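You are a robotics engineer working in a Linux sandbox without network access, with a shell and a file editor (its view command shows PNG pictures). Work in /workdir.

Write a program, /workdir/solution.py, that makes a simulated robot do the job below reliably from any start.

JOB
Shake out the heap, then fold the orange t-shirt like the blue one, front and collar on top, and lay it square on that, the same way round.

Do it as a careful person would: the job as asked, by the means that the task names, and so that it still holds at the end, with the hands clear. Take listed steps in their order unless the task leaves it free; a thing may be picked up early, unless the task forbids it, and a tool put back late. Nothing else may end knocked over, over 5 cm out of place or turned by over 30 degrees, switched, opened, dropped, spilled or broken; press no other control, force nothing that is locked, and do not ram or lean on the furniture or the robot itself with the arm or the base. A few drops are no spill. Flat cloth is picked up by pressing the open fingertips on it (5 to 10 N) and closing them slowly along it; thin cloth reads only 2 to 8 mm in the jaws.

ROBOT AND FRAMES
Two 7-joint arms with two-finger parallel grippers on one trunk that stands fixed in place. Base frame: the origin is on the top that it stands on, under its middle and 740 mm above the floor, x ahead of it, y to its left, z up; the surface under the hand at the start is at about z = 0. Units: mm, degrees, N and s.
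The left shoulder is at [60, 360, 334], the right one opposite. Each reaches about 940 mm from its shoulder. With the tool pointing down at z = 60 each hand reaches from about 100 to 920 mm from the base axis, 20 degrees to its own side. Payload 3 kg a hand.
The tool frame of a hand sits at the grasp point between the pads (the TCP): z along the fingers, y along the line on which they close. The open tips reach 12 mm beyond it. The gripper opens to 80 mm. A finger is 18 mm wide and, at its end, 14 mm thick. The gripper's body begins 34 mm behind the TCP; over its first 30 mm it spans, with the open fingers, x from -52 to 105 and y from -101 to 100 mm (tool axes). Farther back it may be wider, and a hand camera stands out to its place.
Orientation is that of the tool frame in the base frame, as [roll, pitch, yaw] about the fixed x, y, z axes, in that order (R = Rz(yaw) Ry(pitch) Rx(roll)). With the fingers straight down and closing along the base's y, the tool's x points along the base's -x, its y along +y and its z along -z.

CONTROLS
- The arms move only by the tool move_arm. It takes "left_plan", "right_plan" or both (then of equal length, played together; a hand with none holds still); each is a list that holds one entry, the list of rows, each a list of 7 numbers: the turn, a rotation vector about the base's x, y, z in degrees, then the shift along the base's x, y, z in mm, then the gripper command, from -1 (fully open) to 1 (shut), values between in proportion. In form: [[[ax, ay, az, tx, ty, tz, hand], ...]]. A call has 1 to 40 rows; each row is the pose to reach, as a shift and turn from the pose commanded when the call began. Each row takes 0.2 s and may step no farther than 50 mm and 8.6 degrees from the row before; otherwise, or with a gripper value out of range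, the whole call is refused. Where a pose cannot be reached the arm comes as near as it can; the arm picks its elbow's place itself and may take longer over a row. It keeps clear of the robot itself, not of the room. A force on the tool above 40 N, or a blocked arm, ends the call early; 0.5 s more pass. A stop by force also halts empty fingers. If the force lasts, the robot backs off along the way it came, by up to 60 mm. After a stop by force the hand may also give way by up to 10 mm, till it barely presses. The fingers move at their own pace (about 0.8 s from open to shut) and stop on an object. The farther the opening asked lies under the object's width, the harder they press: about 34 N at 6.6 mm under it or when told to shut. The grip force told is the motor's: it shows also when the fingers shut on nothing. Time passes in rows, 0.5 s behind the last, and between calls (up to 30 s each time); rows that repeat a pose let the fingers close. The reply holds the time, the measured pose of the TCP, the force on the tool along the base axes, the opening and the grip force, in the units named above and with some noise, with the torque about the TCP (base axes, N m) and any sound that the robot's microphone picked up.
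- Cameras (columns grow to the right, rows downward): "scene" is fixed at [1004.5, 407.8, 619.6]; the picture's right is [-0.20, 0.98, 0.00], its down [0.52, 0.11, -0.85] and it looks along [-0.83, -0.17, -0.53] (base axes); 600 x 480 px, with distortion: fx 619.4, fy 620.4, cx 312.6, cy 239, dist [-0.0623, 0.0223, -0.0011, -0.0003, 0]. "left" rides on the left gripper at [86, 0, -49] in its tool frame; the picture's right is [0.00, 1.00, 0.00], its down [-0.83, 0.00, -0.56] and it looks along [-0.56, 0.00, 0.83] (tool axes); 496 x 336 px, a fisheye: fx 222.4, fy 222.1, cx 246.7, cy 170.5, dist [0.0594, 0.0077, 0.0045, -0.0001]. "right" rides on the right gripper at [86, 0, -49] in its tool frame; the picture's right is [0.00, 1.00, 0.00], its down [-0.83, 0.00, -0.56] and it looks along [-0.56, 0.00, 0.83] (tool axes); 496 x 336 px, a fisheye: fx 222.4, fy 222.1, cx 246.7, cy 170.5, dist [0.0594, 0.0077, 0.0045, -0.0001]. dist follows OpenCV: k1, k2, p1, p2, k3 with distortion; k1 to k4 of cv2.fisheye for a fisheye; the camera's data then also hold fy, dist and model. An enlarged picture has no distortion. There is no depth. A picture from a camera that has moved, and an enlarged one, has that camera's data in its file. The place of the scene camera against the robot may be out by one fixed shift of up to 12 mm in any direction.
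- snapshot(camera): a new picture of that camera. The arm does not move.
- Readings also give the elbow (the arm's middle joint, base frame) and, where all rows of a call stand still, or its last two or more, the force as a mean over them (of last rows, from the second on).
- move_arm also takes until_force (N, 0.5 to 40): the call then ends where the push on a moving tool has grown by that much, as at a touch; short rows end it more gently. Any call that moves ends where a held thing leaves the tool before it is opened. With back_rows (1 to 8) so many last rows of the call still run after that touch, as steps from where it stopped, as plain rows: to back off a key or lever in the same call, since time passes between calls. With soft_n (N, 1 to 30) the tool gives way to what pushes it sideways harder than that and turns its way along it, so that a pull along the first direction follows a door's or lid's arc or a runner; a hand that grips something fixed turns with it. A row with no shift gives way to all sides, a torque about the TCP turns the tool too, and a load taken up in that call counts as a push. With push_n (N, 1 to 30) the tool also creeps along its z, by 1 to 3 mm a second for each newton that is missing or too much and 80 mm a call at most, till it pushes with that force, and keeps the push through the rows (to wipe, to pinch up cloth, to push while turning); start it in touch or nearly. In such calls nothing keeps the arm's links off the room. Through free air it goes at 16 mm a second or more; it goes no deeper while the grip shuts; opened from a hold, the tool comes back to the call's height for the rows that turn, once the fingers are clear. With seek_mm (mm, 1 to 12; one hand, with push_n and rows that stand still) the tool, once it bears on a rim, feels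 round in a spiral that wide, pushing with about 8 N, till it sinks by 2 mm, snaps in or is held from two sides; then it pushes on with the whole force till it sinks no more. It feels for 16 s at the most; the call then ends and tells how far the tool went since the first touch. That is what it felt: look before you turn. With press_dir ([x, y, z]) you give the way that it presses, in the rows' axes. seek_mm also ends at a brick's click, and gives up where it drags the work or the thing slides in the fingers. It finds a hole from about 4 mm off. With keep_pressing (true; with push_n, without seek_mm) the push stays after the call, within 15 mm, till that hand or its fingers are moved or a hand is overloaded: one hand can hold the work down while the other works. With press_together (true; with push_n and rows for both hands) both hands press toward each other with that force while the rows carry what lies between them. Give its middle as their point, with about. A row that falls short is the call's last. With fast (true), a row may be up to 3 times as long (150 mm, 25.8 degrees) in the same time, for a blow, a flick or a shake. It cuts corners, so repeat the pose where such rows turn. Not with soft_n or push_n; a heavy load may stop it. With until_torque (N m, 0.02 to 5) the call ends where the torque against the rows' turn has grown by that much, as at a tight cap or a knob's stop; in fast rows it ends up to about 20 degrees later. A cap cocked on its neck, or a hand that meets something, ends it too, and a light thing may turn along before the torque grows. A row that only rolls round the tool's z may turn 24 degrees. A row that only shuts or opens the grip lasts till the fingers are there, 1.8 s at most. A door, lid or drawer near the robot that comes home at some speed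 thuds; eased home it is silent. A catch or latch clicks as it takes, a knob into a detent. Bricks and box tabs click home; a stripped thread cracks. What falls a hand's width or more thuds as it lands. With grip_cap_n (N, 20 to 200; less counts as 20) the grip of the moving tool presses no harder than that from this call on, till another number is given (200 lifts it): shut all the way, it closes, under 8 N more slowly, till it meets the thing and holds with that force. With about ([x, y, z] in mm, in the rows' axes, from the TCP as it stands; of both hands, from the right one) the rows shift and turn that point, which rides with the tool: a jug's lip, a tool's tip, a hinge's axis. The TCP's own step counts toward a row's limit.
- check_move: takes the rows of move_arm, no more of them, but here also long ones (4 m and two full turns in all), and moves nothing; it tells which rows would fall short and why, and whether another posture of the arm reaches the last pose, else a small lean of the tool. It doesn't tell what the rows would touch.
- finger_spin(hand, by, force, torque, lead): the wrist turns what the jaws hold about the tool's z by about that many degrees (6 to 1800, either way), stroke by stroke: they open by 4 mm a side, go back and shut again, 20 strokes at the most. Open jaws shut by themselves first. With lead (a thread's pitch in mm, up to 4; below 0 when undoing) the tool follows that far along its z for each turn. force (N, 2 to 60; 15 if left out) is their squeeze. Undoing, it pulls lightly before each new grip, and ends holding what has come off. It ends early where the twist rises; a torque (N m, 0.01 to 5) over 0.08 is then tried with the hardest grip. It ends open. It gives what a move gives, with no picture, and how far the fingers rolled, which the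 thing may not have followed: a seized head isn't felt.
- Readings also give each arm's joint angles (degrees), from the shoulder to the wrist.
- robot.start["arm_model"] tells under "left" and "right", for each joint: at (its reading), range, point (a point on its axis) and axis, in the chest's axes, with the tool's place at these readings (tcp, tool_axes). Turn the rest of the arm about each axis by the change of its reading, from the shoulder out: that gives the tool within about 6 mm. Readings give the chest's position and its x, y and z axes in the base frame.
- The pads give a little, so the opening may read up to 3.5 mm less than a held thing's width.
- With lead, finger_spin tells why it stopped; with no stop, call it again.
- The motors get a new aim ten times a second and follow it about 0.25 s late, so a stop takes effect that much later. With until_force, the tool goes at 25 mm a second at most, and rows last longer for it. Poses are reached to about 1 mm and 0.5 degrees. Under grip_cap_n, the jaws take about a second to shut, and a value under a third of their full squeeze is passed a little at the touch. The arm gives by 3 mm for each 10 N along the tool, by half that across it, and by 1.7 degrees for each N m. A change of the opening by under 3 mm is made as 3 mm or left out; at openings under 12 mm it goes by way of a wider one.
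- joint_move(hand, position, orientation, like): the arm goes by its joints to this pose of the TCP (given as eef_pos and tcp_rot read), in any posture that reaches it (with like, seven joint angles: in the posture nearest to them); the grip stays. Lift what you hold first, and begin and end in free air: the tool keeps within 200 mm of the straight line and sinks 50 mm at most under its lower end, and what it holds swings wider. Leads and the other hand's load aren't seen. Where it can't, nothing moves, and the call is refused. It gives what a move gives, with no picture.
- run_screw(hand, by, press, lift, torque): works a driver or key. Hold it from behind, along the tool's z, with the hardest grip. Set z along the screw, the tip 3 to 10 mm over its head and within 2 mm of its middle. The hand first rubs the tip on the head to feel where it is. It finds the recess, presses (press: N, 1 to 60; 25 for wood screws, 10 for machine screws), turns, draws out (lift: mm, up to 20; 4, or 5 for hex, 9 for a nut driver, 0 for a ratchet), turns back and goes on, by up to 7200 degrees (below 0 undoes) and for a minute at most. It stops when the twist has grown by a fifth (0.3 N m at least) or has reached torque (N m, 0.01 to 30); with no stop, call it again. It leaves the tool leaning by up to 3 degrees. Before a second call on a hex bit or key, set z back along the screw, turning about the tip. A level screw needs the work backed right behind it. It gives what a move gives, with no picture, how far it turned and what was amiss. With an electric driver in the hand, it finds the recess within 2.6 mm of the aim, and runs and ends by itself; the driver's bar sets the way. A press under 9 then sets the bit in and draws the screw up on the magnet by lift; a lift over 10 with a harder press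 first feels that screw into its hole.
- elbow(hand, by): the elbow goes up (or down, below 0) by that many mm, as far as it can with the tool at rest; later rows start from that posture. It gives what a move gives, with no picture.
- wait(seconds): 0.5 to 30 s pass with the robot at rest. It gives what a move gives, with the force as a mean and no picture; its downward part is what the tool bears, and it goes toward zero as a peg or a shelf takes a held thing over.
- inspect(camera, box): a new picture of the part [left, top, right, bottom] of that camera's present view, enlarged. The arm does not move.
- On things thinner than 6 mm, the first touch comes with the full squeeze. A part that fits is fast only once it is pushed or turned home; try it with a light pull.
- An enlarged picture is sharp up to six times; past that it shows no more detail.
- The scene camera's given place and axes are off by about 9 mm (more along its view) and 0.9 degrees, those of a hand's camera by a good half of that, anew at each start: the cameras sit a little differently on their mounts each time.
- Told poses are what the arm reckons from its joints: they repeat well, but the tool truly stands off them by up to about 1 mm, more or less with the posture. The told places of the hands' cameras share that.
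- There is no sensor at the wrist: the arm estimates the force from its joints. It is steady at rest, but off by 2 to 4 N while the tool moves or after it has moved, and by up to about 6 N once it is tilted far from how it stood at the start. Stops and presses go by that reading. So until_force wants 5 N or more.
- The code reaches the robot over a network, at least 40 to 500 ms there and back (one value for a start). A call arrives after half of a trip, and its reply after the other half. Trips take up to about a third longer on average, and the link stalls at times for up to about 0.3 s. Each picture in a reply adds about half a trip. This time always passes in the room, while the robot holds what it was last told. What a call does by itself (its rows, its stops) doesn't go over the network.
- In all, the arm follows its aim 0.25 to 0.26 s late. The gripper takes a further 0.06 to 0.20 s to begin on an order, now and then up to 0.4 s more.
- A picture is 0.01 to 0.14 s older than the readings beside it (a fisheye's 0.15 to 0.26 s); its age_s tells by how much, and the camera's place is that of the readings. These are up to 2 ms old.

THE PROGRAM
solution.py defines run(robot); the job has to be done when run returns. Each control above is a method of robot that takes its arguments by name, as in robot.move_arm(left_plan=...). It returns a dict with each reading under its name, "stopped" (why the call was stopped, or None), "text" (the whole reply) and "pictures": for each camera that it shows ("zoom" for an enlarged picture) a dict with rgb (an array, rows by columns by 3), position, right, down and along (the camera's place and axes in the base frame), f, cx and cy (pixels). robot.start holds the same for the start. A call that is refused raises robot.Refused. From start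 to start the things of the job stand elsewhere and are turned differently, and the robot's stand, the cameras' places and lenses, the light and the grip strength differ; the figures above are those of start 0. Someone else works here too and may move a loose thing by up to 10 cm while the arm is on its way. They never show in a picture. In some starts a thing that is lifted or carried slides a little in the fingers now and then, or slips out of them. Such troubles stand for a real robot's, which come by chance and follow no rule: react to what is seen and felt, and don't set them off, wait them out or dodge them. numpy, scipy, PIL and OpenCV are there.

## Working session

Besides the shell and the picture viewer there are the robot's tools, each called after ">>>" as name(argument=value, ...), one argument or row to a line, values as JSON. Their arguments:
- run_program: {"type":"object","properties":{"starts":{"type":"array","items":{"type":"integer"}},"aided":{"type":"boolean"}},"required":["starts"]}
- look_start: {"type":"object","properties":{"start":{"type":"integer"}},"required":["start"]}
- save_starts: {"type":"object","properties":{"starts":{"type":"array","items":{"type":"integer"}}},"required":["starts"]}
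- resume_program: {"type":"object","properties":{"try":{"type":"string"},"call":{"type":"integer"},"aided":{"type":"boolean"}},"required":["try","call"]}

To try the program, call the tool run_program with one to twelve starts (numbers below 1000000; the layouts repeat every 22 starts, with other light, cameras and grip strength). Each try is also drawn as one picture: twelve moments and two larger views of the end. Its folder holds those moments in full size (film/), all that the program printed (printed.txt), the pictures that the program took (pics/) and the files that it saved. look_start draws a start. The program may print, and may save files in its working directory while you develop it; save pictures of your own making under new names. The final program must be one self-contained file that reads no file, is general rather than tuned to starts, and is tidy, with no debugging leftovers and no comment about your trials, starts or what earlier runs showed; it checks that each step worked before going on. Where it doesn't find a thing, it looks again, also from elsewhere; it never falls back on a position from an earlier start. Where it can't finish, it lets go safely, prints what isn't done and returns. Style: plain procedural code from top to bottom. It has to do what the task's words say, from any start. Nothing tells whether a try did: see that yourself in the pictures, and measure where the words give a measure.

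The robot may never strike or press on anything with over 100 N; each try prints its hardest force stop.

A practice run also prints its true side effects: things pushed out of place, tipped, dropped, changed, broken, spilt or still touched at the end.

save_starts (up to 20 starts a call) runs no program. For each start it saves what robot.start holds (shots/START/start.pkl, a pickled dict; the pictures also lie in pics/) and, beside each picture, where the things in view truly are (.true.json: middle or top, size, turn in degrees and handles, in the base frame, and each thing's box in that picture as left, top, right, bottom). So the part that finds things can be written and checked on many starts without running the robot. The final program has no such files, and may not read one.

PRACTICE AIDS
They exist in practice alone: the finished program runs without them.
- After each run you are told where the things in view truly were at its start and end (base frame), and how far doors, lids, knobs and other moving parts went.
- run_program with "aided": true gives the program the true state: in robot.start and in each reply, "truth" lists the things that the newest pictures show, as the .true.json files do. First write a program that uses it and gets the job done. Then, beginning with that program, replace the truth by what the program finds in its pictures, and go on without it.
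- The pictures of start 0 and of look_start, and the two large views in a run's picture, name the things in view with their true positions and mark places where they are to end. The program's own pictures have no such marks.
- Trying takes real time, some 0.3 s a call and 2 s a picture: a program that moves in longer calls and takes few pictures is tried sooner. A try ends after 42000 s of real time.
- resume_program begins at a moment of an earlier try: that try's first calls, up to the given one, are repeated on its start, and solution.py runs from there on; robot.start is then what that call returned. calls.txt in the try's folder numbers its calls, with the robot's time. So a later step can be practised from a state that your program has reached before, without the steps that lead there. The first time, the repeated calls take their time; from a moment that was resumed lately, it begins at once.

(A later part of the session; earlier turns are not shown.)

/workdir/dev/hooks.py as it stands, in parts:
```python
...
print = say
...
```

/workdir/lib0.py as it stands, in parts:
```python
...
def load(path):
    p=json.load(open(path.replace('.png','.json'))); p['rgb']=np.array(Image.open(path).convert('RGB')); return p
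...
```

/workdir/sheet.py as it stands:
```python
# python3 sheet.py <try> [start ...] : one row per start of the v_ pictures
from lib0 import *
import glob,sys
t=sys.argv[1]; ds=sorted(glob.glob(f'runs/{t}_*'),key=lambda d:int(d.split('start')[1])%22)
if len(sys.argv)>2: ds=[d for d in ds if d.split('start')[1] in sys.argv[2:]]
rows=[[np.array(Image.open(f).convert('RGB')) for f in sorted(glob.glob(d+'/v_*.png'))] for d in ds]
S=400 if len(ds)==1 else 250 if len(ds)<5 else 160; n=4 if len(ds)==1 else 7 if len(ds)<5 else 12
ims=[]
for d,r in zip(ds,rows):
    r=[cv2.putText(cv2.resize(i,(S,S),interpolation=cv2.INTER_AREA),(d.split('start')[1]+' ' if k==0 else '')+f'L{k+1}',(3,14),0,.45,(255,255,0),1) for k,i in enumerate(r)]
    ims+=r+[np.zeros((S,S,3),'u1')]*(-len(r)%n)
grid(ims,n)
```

View /workdir/runs/019_start22/film.png

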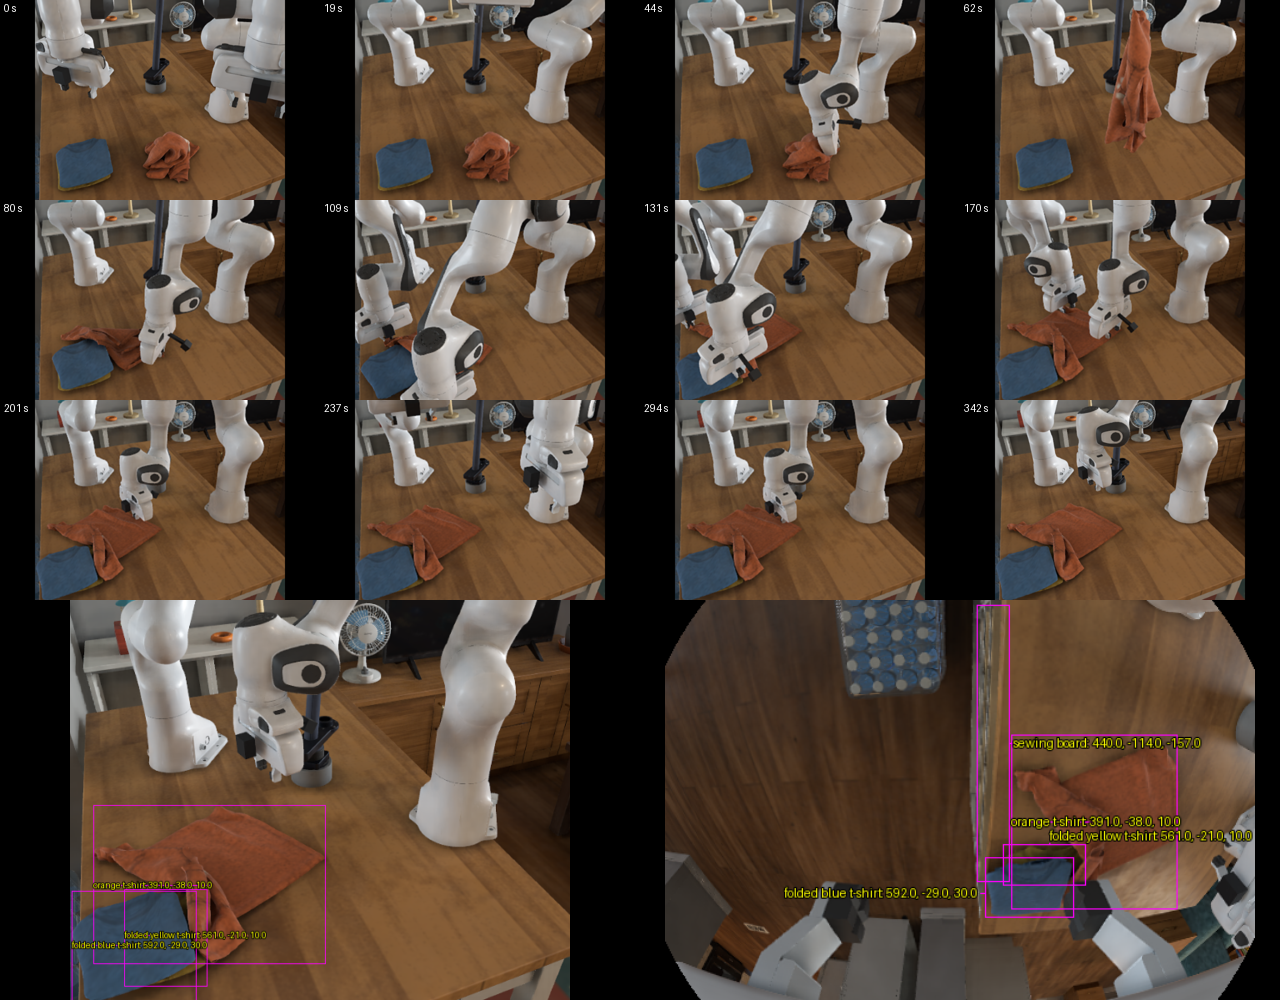

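```bash
cd /workdir; python3 sheet.py 019 23 24 25 27; cp /tmp/m.png /tmp/m1.png; python3 sheet.py 019 28 29 32 34; cp /tmp/m.png /tmp/m2.png; for s in 23 24 31 32; do echo == $s; grep -v '^   fit\|^  File\|^    \|^Trace' runs/019_start$s/log.txt | sed 's/\["[lr].*//; s/; the commanded.*//; s/real=[0-9]* //; s/whole True//' | cut -c1-170 | uniq | head -52; done
```

```text
== 23
survey t=12 (384.4274725274725-395.9098901098901j) ('(186,-560)@148', 43, [371.0, 257.0, 405.0, 701.0], [[4.9, -1.1, 7.7, -0.3, 0.4, -0.1], [-0.0, 10.7, -9.7, -0.2, 0.1, 
   pile (186,-562)@148
L1 t=22 call=15 step=None mid (386,-392) area 27 print 850 
   pinch t=34 r[425, -297, 15, 60, 0] op 7.6
   release t=44 r[386, -330, 22, 90, 0] op 4.0
L2 t=48 call=26 step=heap mid (355,-138) area 50 print 0 
   pinch t=58 l[270, 20, 14, -90, 1] op 3.2
   release t=68 l[358, -269, 23, -90, 0] op 3.2
L3 t=73 call=37 step=tip mid (302,-76) area 42 print 0 
   pinch t=83 l[244, 90, 16, -76, 0] op 4.0 r[343, -294, 18, 105, 2] op 3.2
   release t=94 l[222, -112, 22, -66, 0] op 4.0 r[378, -474, 22, 113, 0] op 3.2
   elbow off left 103 [430.0, 400.0, 320.0, -45.0, 0.0, 32.0, -0.0] [26.0, -35.3, -30.2, 150.1, -18.7, 62.5, -35.6]
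   elbow off right 221 [402.0, -182.0, 462.0, 120.0, -22.0, 32.0, 0.0] [-23.3, -48.2, 44.2, 131.5, 10.5, 80.1, -109.3]
L4 t=98 call=48 step=ends mid (394,-251) area 76 print 0 
   pinch t=108 l[207, -125, 18, -28, 0] op 4.0 r[561, -312, 16, 152, 0] op 2.9
   release t=118 l[274, -76, 21, -78, 0] op 4.0 r[354, -442, 21, 102, 0] op 2.5
L5 t=124 call=59 step=sleeves mid (442,-219) area 82 print 0 
   pinch t=137 l[526, -78, 14, -170, 0] op 3.6 r[316, -115, 19, 11, 0] op 2.9
   elbow off right 367 [287.0, -242.0, 154.0, 67.0, -13.0, 0.0, 11.0] [-85.8, 71.1, 100.2, 163.9, -62.1, 86.0, 9.7]
step broken off: a hand fell short
   put_down t=147 l[393, -49, 134, -113, 0] op 3.6 r[287, -242, 154, 67, -13] op 2.5 
L6 t=155 call=73 step=sleeves mid (267,-128) area 67 print 2656 
   pinch t=169 l[402, -53, 17, -122, 0] op 5.0 r[264, -273, 20, 58, -22] op 7.2
   release t=180 l[292, -154, 22, -74, 0] op 4.7 r[365, -405, 23, 106, 0] op 6.5
L7 t=186 call=84 step=hem mid (373,-287) area 60 print 0 
   pinch t=196 r[528, -353, 16, 30, 0] op 4.0
   release t=207 r[371, 86, 22, 90, 0] op 4.0
L8 t=212 call=95 step=tip mid (438,-142) area 50 print 0 
   pinch t=222 l[347, 86, 17, -83, 0] op 3.2 r[396, -312, 17, 97, 0] op 3.6
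   release t=231 l[424, 69, 21, -58, 0] op 2.9 r[633, -267, 22, 122, 0] op 3.6
L9 t=236 call=106 step=ends mid (461,-155) area 62 print 0 
   pinch t=246 l[409, 72, 17, -88, 0] op 3.6 r[420, -323, 17, 92, 0] op 3.2
   release t=257 l[458, 46, 23, -61, 0] op 3.6 r[642, -281, 22, 119, 0] op 3.2
L10 t=262 call=117 step=sleeves mid (431,-185) area 82 print 0 
   pinch t=272 l[288, -106, 14, -66, 0] op 4.3 r[392, -341, 19, 114, 0] op 1.8
   release t=283 l[273, -132, 23, -59, 0] op 3.6 r[406, -357, 22, 121, 0] op 1.8
L11 t=288 call=128 step=hem mid (462,-166) area 102 print 0 
   pinch t=300 l[280, -129, 17, -57, 0] op 3.6 r[420, -346, 18, 123, 0] op 2.5
   release t=310 l[267, -134, 23, -60, 0] op 3.6 r[400, -359, 22, 120, 0] op 2.5
L12 t=314 call=139 step=hem mid (439,-175) area 98 print 0 
   pinch t=327 l[279, -127, 15, -60, 0] op 4.7 r[408, -354, 16, 120, 0] op 6.8
   release t=336 l[269, -122, 21, -57, 0] op 4.7 r[412, -341, 21, 123, 0] op 4.3
SystemError: dev time limit

end t=339 real=1690
== 24
survey t=8 (552.40518744551-365.95793374019183j) ('(313,-496)@133', 38, [515.0, 257.0, 257.0, 801.0], [[0.4, 1.9, -4.8, 0.3, 0.0, 0.5], [3.6, -3.0, 0.0, -0.2, 0.6, 0.2]])
   pile (314,-498)@133
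L1 t=16 call=15 step=None mid (551,-362) area 28 print 656 
   pinch t=24 r[565, -262, 15, 75, 0] op 4.0
   release t=35 r[484, 71, 23, 90, 0] op 3.6
L2 t=38 call=26 step=heap mid (464,-166) area 56 print 3750 
   pinch t=47 l[462, 70, 14, -92, 1] op 3.8 r[443, -341, 15, 87, 0] op 3.4
   release t=56 l[231, 86, 22, -69, 0] op 3.8 r[363, -264, 22, 111, 0] op 3.2
   elbow off left 122 [429.0, 400.0, 320.0, -45.0, 0.0, 32.0, 0.0] [30.8, -37.2, -34.4, 149.9, -22.2, 63.7, -32.9]
L3 t=60 call=37 step=sleeves mid (426,-35) area 79 print 1044 
   pinch t=68 l[573, -82, 15, -152, 0] op 3.6 r[387, -184, 17, 29, 0] op 2.9
   release t=77 l[356, 209, 22, -31, 0] op 3.4 r[543, 96, 22, 149, 0] op 2.7
L4 t=81 call=48 step=side mid (377,42) area 85 print 0 
   pinch t=90 l[370, 206, 16, -129, 0] op 2.9 r[217, 15, 14, 52, 0] op 3.4
   release t=100 l[236, -121, 22, -61, 0] op 2.7 r[357, -340, 22, 119, 0] op 3.4
   elbow off right 177 [343.0, -348.0, 117.0, 119.0, 4.0, 0.0, 8.0] [-58.5, -32.2, 75.1, 167.7, 50.7, 44.2, -152.1]
   elbow off right 308 [409.0, -99.0, 463.0, 120.0, -22.0, 32.0, 0.0] [-43.5, -61.8, 58.0, 119.8, 29.2, 90.0, -116.5]
L5 t=105 call=59 step=hem mid (437,-145) area 116 print 0 
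   pinch t=114 l[431, 71, 15, -154, 0] op 2.7
   release t=116 l[512, -106, 26, -154, 0] op 2.7
   pinch t=125 r[601, -274, 14, 26, 0] op 3.6
   release t=127 r[524, -130, 27, 27, 0] op 3.6
L6 t=130 call=74 step=sleeves in mid (426,-154) area 84 print 0 
step broken off: the sleeves do not lie folded
   put_down t=130 l[430, 401, 319, -45, 0] op 80.0 r[490, -114, 462, 30, -22] op 80.0 
L7 t=133 call=77 step=sleeves in mid (426,-154) area 85 print 0 
   pinch t=142 l[249, -111, 17, -58, 0] op 3.4 r[379, -321, 15, 122, 0] op 4.2
   release t=152 l[246, 123, 22, -85, 0] op 3.4 r[268, -130, 21, 95, 0] op 3.8
L8 t=156 call=88 step=hem mid (414,15) area 107 print 0 
step broken off: stopped in row 5 (right hand): the arm was blocked
   put_down t=166 l[235, 130, 17, -83, -3] op 27.7 r[265, -130, 16, 96, 0] op 27.9 
L9 t=175 call=100 step=hem mid (403,12) area 107 print 0 
   pinch t=185 l[257, 135, 16, -84, -3] op 4.2 r[288, -124, 15, 96, 0] op 4.6
   release t=196 l[265, -146, 23, -61, 0] op 4.2 r[394, -374, 24, 119, 0] op 4.4
L10 t=201 call=111 step=hem mid (452,-195) area 106 print 0 
   pinch t=211 l[269, -147, 17, -60, 0] op 4.2 r[402, -369, 15, 120, 0] op 4.4
   release t=220 l[274, 143, 22, -99, 0] op 4.2 r[232, -116, 22, 81, 0] op 4.2
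step broken off: a hand fell short
   put_down t=226 l[333, 193, 183, -83, -4] op 79.6 r[292, -42, 255, 79, -14] op 79.6 ['left hand out of reach, approached as far as the arm can: row 2 (row 2: the arm wo
L11 t=229 call=124 step=hem mid (392,-9) area 107 print 0 
   pinch t=238 l[279, 149, 16, -99, -4] op 4.2 r[237, -111, 15, 81, 0] op 6.5
   release t=249 l[288, 148, 22, -102, 0] op 4.2 r[230, -107, 22, 78, 0] op 6.5
L12 t=253 call=135 step=hem mid (395,-20) area 106 print 0 
   pinch t=263 l[288, 141, 15, -102, 0] op 3.6 r[234, -109, 15, 78, 0] op 4.8
step broken off: stopped in row 1 (right hand): the arm was blocked (arm near the robot's body)
   put_down t=264 l[292, 142, 50, -101, 0] op 3.6 r[242, -108, 50, 79, 0] op 4.8 
L13 t=273 call=148 step=hem mid (396,-20) area 106 print 0 
   elbow off left 354 [272.0, 147.0, 60.0, -102.0, -5.0, 40.0, -0.0] [150.8, 60.7, -76.1, 162.4, 87.5, 56.6, -107.7]
   pinch t=283 l[292, 143, 16, -102, 0] op 4.4 r[237, -112, 14, 78, 0] op 6.7
   release t=292 l[259, -117, 21, -60, 0] op 4.2 r[388, -345, 22, 120, 0] op 6.5
L14 t=297 call=159 step=hem mid (446,-163) area 106 print 0 
   pinch t=307 l[268, -113, 17, -61, 0] op 4.4 r[397, -343, 15, 119, 0] op 6.1
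== 31
survey t=10 (310.3264546684709+281.3300631483987j) ('(419,41)@-152', 41, [546.0, 257.0, 257.0, 431.0], [[-1.2, 6.3, -0.0, 0.0, -1.0, 0.3], [4.5, 6.2, -1.7, 0.1, 0.2, 0.1]
   elbow off left 212 [250.0, 266.0, 463.0, -165.0, -22.0, 80.0, 0.0] [25.2, -78.0, 8.6, 157.1, -6.3, 84.5, -137.0]
   pile (417,45)@-153
L1 t=19 call=15 step=None mid (311,280) area 28 print 638 
step broken off: a hand fell short
   put_down t=27 l[431, 400, 320, -45, 0] op 79.9 r[251, 309, 143, 146, 0] op 39.9 ['right hand out of reach, approached as far as the arm can: row 10 (row 10: the arm wo
L2 t=32 call=22 step=None mid (311,280) area 28 print 612 
   pinch t=44 r[212, 304, 15, 150, 0] op 4.0
   elbow off right 279 [308.0, -202.0, 533.0, 90.0, 0.0, 0.0, 0.0] [-80.6, 62.4, 148.3, 126.1, -29.3, 109.5, -17.8]
   release t=54 r[419, 238, 22, 90, 0] op 4.0
step broken off: stopped in row 8 (right hand): the force on the tool passed its limit at 79 N (the readings are from after the stop)
   put_down t=58 l[430, 36, 448, -45, -20] op 79.9 r[470, -343, 297, 51, 1] op 79.9 
step broken off: stopped in row 1 (right hand): the arm was blocked (forearm on something outside)
   put_down t=61 l[430, 36, 449, -45, -20] op 79.9 r[469, -344, 298, 51, 0] op 79.9 
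step broken off: stopped in row 1 (right hand): the arm was blocked (forearm on something outside)
   put_down t=63 l[430, 35, 449, -45, -19] op 79.9 r[468, -344, 298, 51, 0] op 79.9 
step broken off: stopped in row 1 (right hand): the arm was blocked (forearm on something outside)
   put_down t=66 l[430, 34, 450, -45, -19] op 79.9 r[468, -344, 298, 51, 0] op 79.9 
step broken off: stopped in row 1 (right hand): the arm was blocked (forearm on something outside)
   put_down t=68 l[429, 33, 451, -44, -19] op 79.9 r[468, -344, 299, 51, 0] op 79.9 
step broken off: stopped in row 1 (right hand): the arm was blocked (forearm on something outside)
   put_down t=70 l[429, 34, 452, -44, -19] op 79.9 r[467, -344, 299, 51, 0] op 79.9 
step broken off: stopped in row 1 (right hand): the arm was blocked (forearm on something outside)
   put_down t=73 l[429, 33, 452, -44, -19] op 79.9 r[467, -344, 299, 51, 0] op 79.9 
step broken off: stopped in row 1 (right hand): the arm was blocked (forearm on something outside)
   put_down t=75 l[428, 32, 452, -44, -20] op 79.9 r[467, -344, 299, 51, 0] op 79.9 
step broken off: stopped in row 1 (right hand): the arm was blocked (forearm on something outside)
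   put_down t=77 l[429, 32, 453, -44, -19] op 79.9 r[466, -344, 299, 51, 0] op 79.9 
step broken off: stopped in row 1 (right hand): the arm was blocked (forearm on something outside)
   put_down t=80 l[428, 32, 454, -44, -20] op 79.9 r[466, -344, 300, 51, 0] op 79.9 
step broken off: stopped in row 1 (right hand): the arm was blocked (forearm on something outside)
   put_down t=82 l[427, 31, 453, -44, -20] op 79.9 r[466, -344, 300, 51, 0] op 79.9 
step broken off: stopped in row 1 (right hand): the arm was blocked (forearm on something outside)
   put_down t=84 l[428, 32, 454, -44, -20] op 79.9 r[466, -344, 300, 51, 0] op 79.9 
step broken off: stopped in row 1 (right hand): the arm was blocked (forearm on something outside)
   put_down t=86 l[428, 32, 454, -44, -20] op 79.9 r[465, -343, 301, 52, 0] op 79.9 
step broken off: stopped in row 1 (right hand): the arm was blocked (forearm on something outside)
   put_down t=89 l[427, 30, 454, -44, -20] op 79.9 r[465, -342, 302, 52, 0] op 79.9 
step broken off: stopped in row 1 (right hand): the arm was blocked (forearm on something outside)
   put_down t=91 l[427, 30, 454, -44, -20] op 79.9 r[465, -342, 302, 52, -1] op 79.9 
step broken off: stopped in row 1 (right hand): the arm was blocked (forearm on something outside)
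   put_down t=94 l[427, 30, 456, -44, -20] op 79.9 r[464, -342, 302, 52, -1] op 79.9 
step broken off: stopped in row 1 (right hand): the arm was blocked (forearm on something outside)
   put_down t=97 l[424, 23, 458, -44, -20] op 79.9 r[458, -348, 304, 52, -1] op 79.9 
step broken off: stopped in row 1 (right hand): the arm was blocked (forearm on something outside)
   put_down t=100 l[420, 15, 460, -44, -20] op 79.9 r[452, -358, 306, 50, -1] op 79.9 
step broken off: stopped in row 1 (right hand): the arm was blocked (forearm on something outside)
   put_down t=102 l[420, 15, 460, -44, -21] op 79.9 r[452, -358, 306, 50, -1] op 79.9 
step broken off: stopped in row 1 (right hand): the arm was blocked (forearm on something outside)
   put_down t=104 l[420, 15, 460, -44, -21] op 79.9 r[451, -358, 306, 50, -2] op 79.9 
step broken off: stopped in row 1 (right hand): the arm was blocked (forearm on something outside)
   put_down t=107 l[421, 14, 460, -44, -21] op 79.9 r[451, -358, 306, 51, -2] op 79.9 
== 32
survey t=11 (362.03981928976674+435.74805631435174j) ('(581,299)@-96', 40, [727.0, 548.0, 70.0, 706.0], [[3.5, 4.5, -1.8, 0.2, 0.5, -0.2], [2.5, -2.0, 4.4, -0.1, 0.2, 0.3
   elbow off left 139 [303.0, 420.0, 462.0, -164.0, -22.0, 80.0, 0.0] [11.7, -76.9, -12.9, 157.4, -20.9, 78.5, -157.5]
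   pile (580,303)@-95
L1 t=20 call=15 step=None mid (363,428) area 28 print 650 
step broken off: no room for the move
   put_down t=27 l[429, 400, 321, -45, 0] op 80.0 r[431, -400, 320, 45, 0] op 80.0 
L2 t=29 call=22 step=None mid (363,428) area 28 print 631 
   pinch t=39 l[283, 353, 16, 0, -20] op 2.2
   release t=48 l[528, 55, 21, -90, 0] op 2.2
L3 t=53 call=33 step=heap mid (519,257) area 47 print 0 
   pinch t=63 l[490, 423, 14, -90, 0] op 2.8
   release t=73 l[501, -6, 22, -90, 0] op 2.8
L4 t=80 call=47 step=tip mid (448,122) area 52 print 0 
   pinch t=90 l[333, 307, 16, -65, -8] op 3.7 r[496, -46, 15, 115, 0] op 4.0
   release t=100 l[616, 270, 63, -111, 0] op 3.7 r[475, -100, 22, 69, 0] op 4.0
L5 t=104 call=58 step=ends mid (435,110) area 86 print 0 
   pinch t=115 l[381, 267, 16, -109, 0] op 2.5 r[298, 28, 17, 70, 0] op 3.1
   release t=125 l[262, 66, 21, -81, 0] op 2.5 r[304, -190, 23, 99, 0] op 3.1
L6 t=131 call=69 step=hem mid (441,-29) area 116 print 4494 
   pinch t=142 l[490, 154, 16, -154, 0] op 1.9 r[261, 44, 16, 26, 0] op 4.3
   elbow off left 253 [390.0, 299.0, 463.0, -151.0, 0.0, 0.0, -0.0] [72.2, -57.9, -38.1, 133.7, -31.5, 96.8, -105.9]
   release t=150 l[576, -39, 22, -152, 0] op 1.9 r[346, -164, 23, 28, 0] op 3.7
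L7 t=156 call=80 step=side mid (389,31) area 107 print 0 
   elbow off left 317 [203.0, -26.0, 60.0, -45.0, -0.0, 40.0, -0.0] [163.7, -58.8, -106.8, 145.3, -83.4, 55.3, 77.3]
   elbow off left 367 [203.0, -27.0, 24.0, -45.0, 0.0, 40.0, 0.0] [163.8, -70.7, -110.0, 143.3, -94.2, 62.9, 79.8]
   pinch t=167 l[219, -12, 15, -45, 0] op 3.1 r[361, -154, 18, 135, 0] op 1.9
   elbow off left 446 [289.0, 104.0, 21.0, -86.0, 0.0, 0.0, 0.0] [127.7, -82.4, -109.6, 155.0, -104.8, 74.8, 17.4]
   release t=176 l[289, 104, 21, -86, 0] op 3.1 r[305, -146, 22, 94, 0] op 1.9
L8 t=182 call=91 step=hem mid (455,-10) area 113 print 0 
   pinch t=192 l[309, 103, 15, -89, 0] op 4.3 r[312, -149, 18, 91, 0] op 2.5
   release t=204 l[273, 142, 22, -99, 0] op 4.3 r[234, -114, 23, 81, 0] op 2.5
step broken off: a hand fell short
   put_down t=208 l[258, 145, 38, -99, -3] op 72.2 r[233, -97, 108, 80, -4] op 80.0 
step broken off: a hand fell short
   put_down t=213 l[258, 145, 38, -99, -3] op 80.0 r[249, -81, 191, 80, -6] op 80.0 
step broken off: a hand fell short
   put_down t=216 l[258, 145, 38, -99, -3] op 80.0 r[265, -66, 218, 79, -8] op 80.0 
step broken off: a hand fell short
   put_down t=219 l[258, 145, 38, -99, -3] op 80.0 r[280, -54, 242, 79, -9] op 80.0 
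step broken off: a hand fell short
   put_down t=222 l[258, 144, 38, -99, -3] op 80.0 r[293, -42, 264, 78, -10] op 80.0 
step broken off: a hand fell short
   put_down t=226 l[258, 145, 38, -99, -3] op 80.0 r[305, -33, 284, 78, -12] op 80.0 
step broken off: a hand fell short
   put_down t=229 l[258, 145, 38, -99, -3] op 80.0 r[317, -24, 301, 78, -13] op 80.0 
step broken off: a hand fell short
   put_down t=232 l[258, 145, 38, -99, -3] op 80.0 r[326, -16, 318, 78, -14] op 80.0 
step broken off: a hand fell short
   put_down t=235 l[258, 145, 38, -99, -3] op 80.0 r[336, -10, 332, 77, -14] op 80.0 
step broken off: a hand fell short
   put_down t=238 l[258, 145, 38, -99, -3] op 80.0 r[344, -4, 345, 77, -15] op 80.0 
step broken off: a hand fell short
```

View /tmp/m1.png

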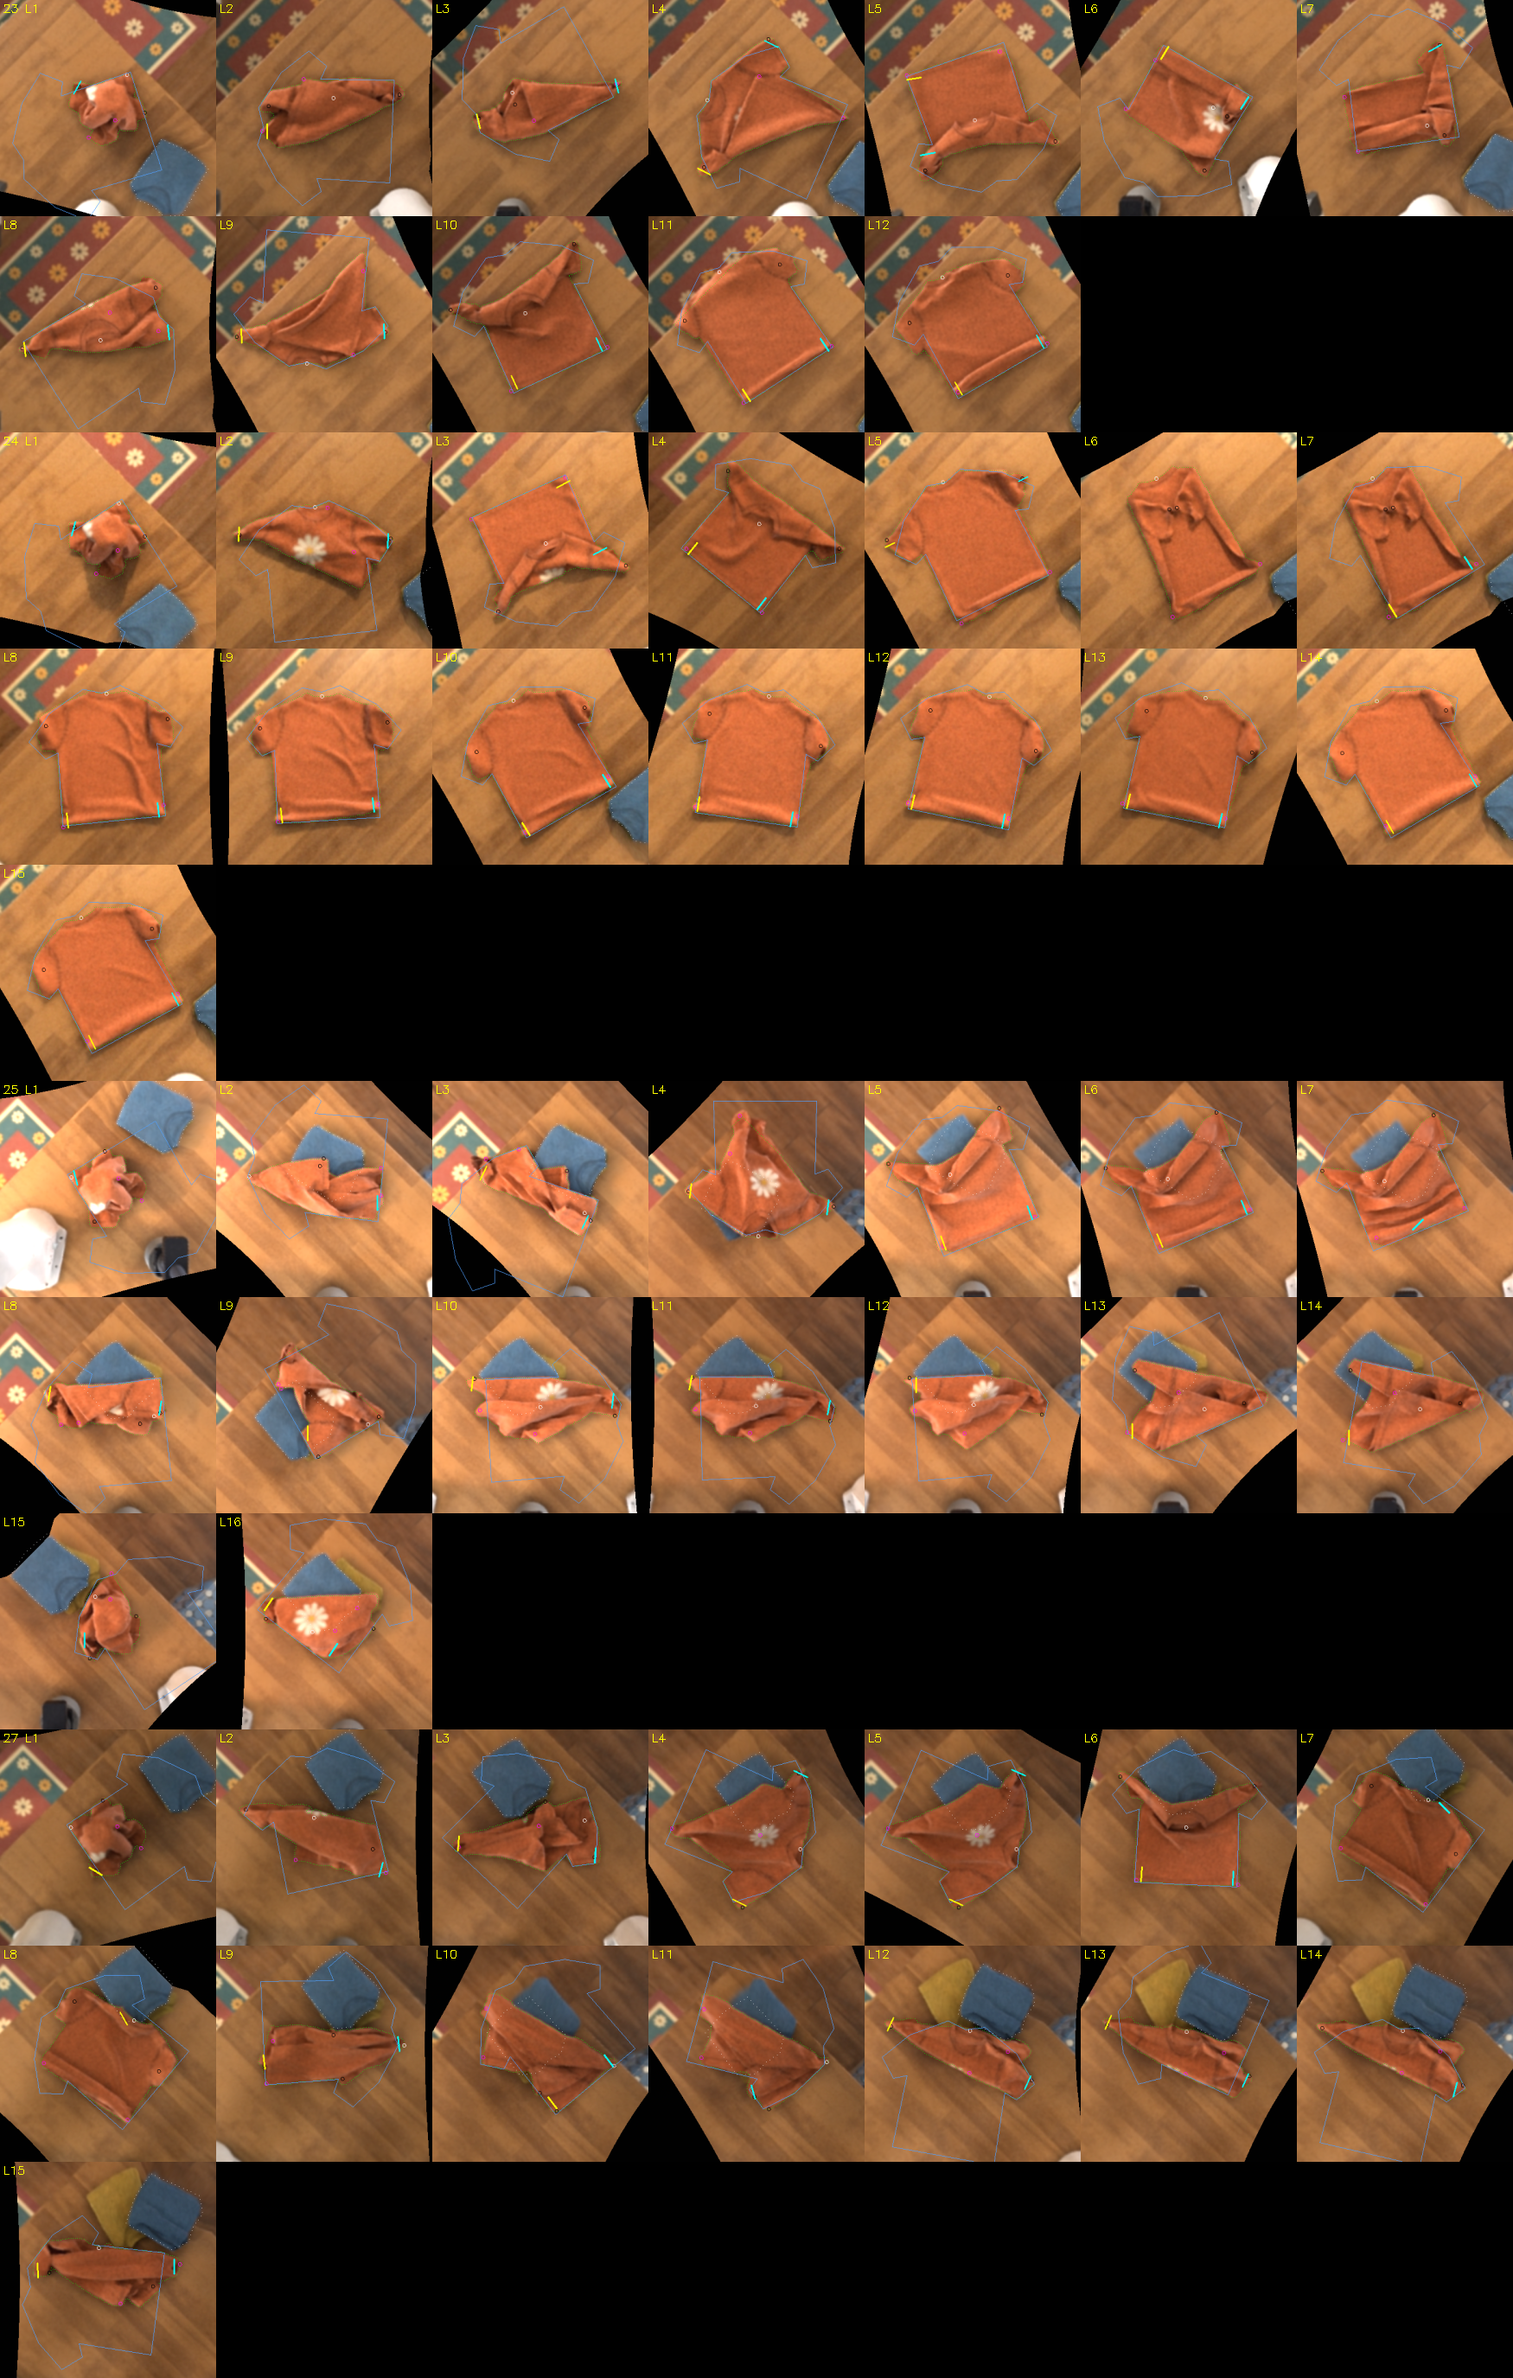

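```bash
cd /workdir; cat > pilemove.py <<'P'
import pickle,glob,sys,numpy as np
for d in sorted(glob.glob(f'runs/{sys.argv[1]}_*')):
    out=[];last=None
    for f in sorted(glob.glob(d+'/s_*.pkl')):
        s=pickle.load(open(f,'rb')); b=[t for t in s['truth'] or [] if 'blue' in t['name']]
        k=f[-6:-4].lstrip('0')+str(s['scene'].get('step'))[:4]+('!' if s['scene']['hitches'] else '')
        if b:
            p=np.r_[b[0]['centre'][:2],b[0]['yaw']]
            if last is not None and np.abs(p-last).max()>1: k+=f"[{np.hypot(*(p-last)[:2]):.0f}mm {(p-last)[2]:.0f}d]"
            last=p
        else: k+='?'
        out.append(k)
    print(d[-8:],' '.join(out))
P
python3 pilemove.py 019; python3 sheet.py 019 28 29 34 36; python3 - <<'P'
from PIL import Image
im=Image.open('/tmp/m.png'); print(im.size); im.resize((im.width*4//5,im.height*4//5)).save('/tmp/m.png')
P
```

```text
_start22 1None? 2None!? 3None!? 4heap 5tip? 6ends? 7slee? 8slee!? 9slee!? 10slee!? 11slee!? 12slee!? 13slee!? 14slee!? 15slee!? 16slee!? 17slee!? 18slee!? 19slee!?
_start23 1None? 2heap? 3tip? 4ends? 5slee? 6slee!? 7hem? 8tip? 9ends? 10slee? 11hem? 12hem?
_start24 1None? 2heap? 3slee? 4side 5hem? 6slee? 7slee!? 8hem 9hem!? 10hem? 11hem!? 12hem? 13hem! 14hem? 15hem?
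_start25 1None? 2heap 3tip 4ends[14mm -22d] 5slee[9mm 6d] 6slee!? 7slee!? 8tip 9ends[3mm -2d] 10tip 11tip! 12tip![5mm 1d] 13tip[9mm 5d] 14tip!? 15tip!? 16tip[40mm -7d]
_start27 1None? 2heap? 3tip? 4ends? 5ends!? 6slee? 7hem? 8hem!? 9tip? 10ends? 11ends!? 12tip? 13tip!? 14tip!? 15tip?
_start28 1None? 2heap 3tip? 4tip 5ends? 6ends!? 7hem? 8hem!? 9hem!? 10tip? 11slee? 12hem? 13hem? 14slee? 15slee!?
_start29 1None? 2heap 3tip[38mm 7d] 4slee[1mm -3d] 5slee! 6tip 7slee 8tip[35mm 17d] 9ends? 10slee? 11slee!? 12slee!? 13slee![75mm -5d]
_start31 1None? 2None!?
_start32 1None? 2None!? 3heap 4tip? 5ends? 6hem 7side? 8hem
_start34 1None? 2None!? 3None!? 4heap 5tip 6ends 7ends! 8tip[6mm -3d] 9tip![22mm -10d] 10tip! 11tip!? 12tip 13side 14slee 15slee![29mm -4d] 16tip[4mm 1d]
_start36 1None? 2heap 3tip[28mm -14d] 4ends? 5slee? 6slee!? 7hem? 8tip? 9ends? 10hem? 11hem![147mm -35d] 12hem 13side? 14side?
_start41 1None? 2None!? 3heap 4tip? 5ends? 6slee? 7hem? 8tip? 9tip? 10ends? 11tip? 12tip? 13ends? 14slee? 15slee!? 16hem?
(1750, 2500)
```

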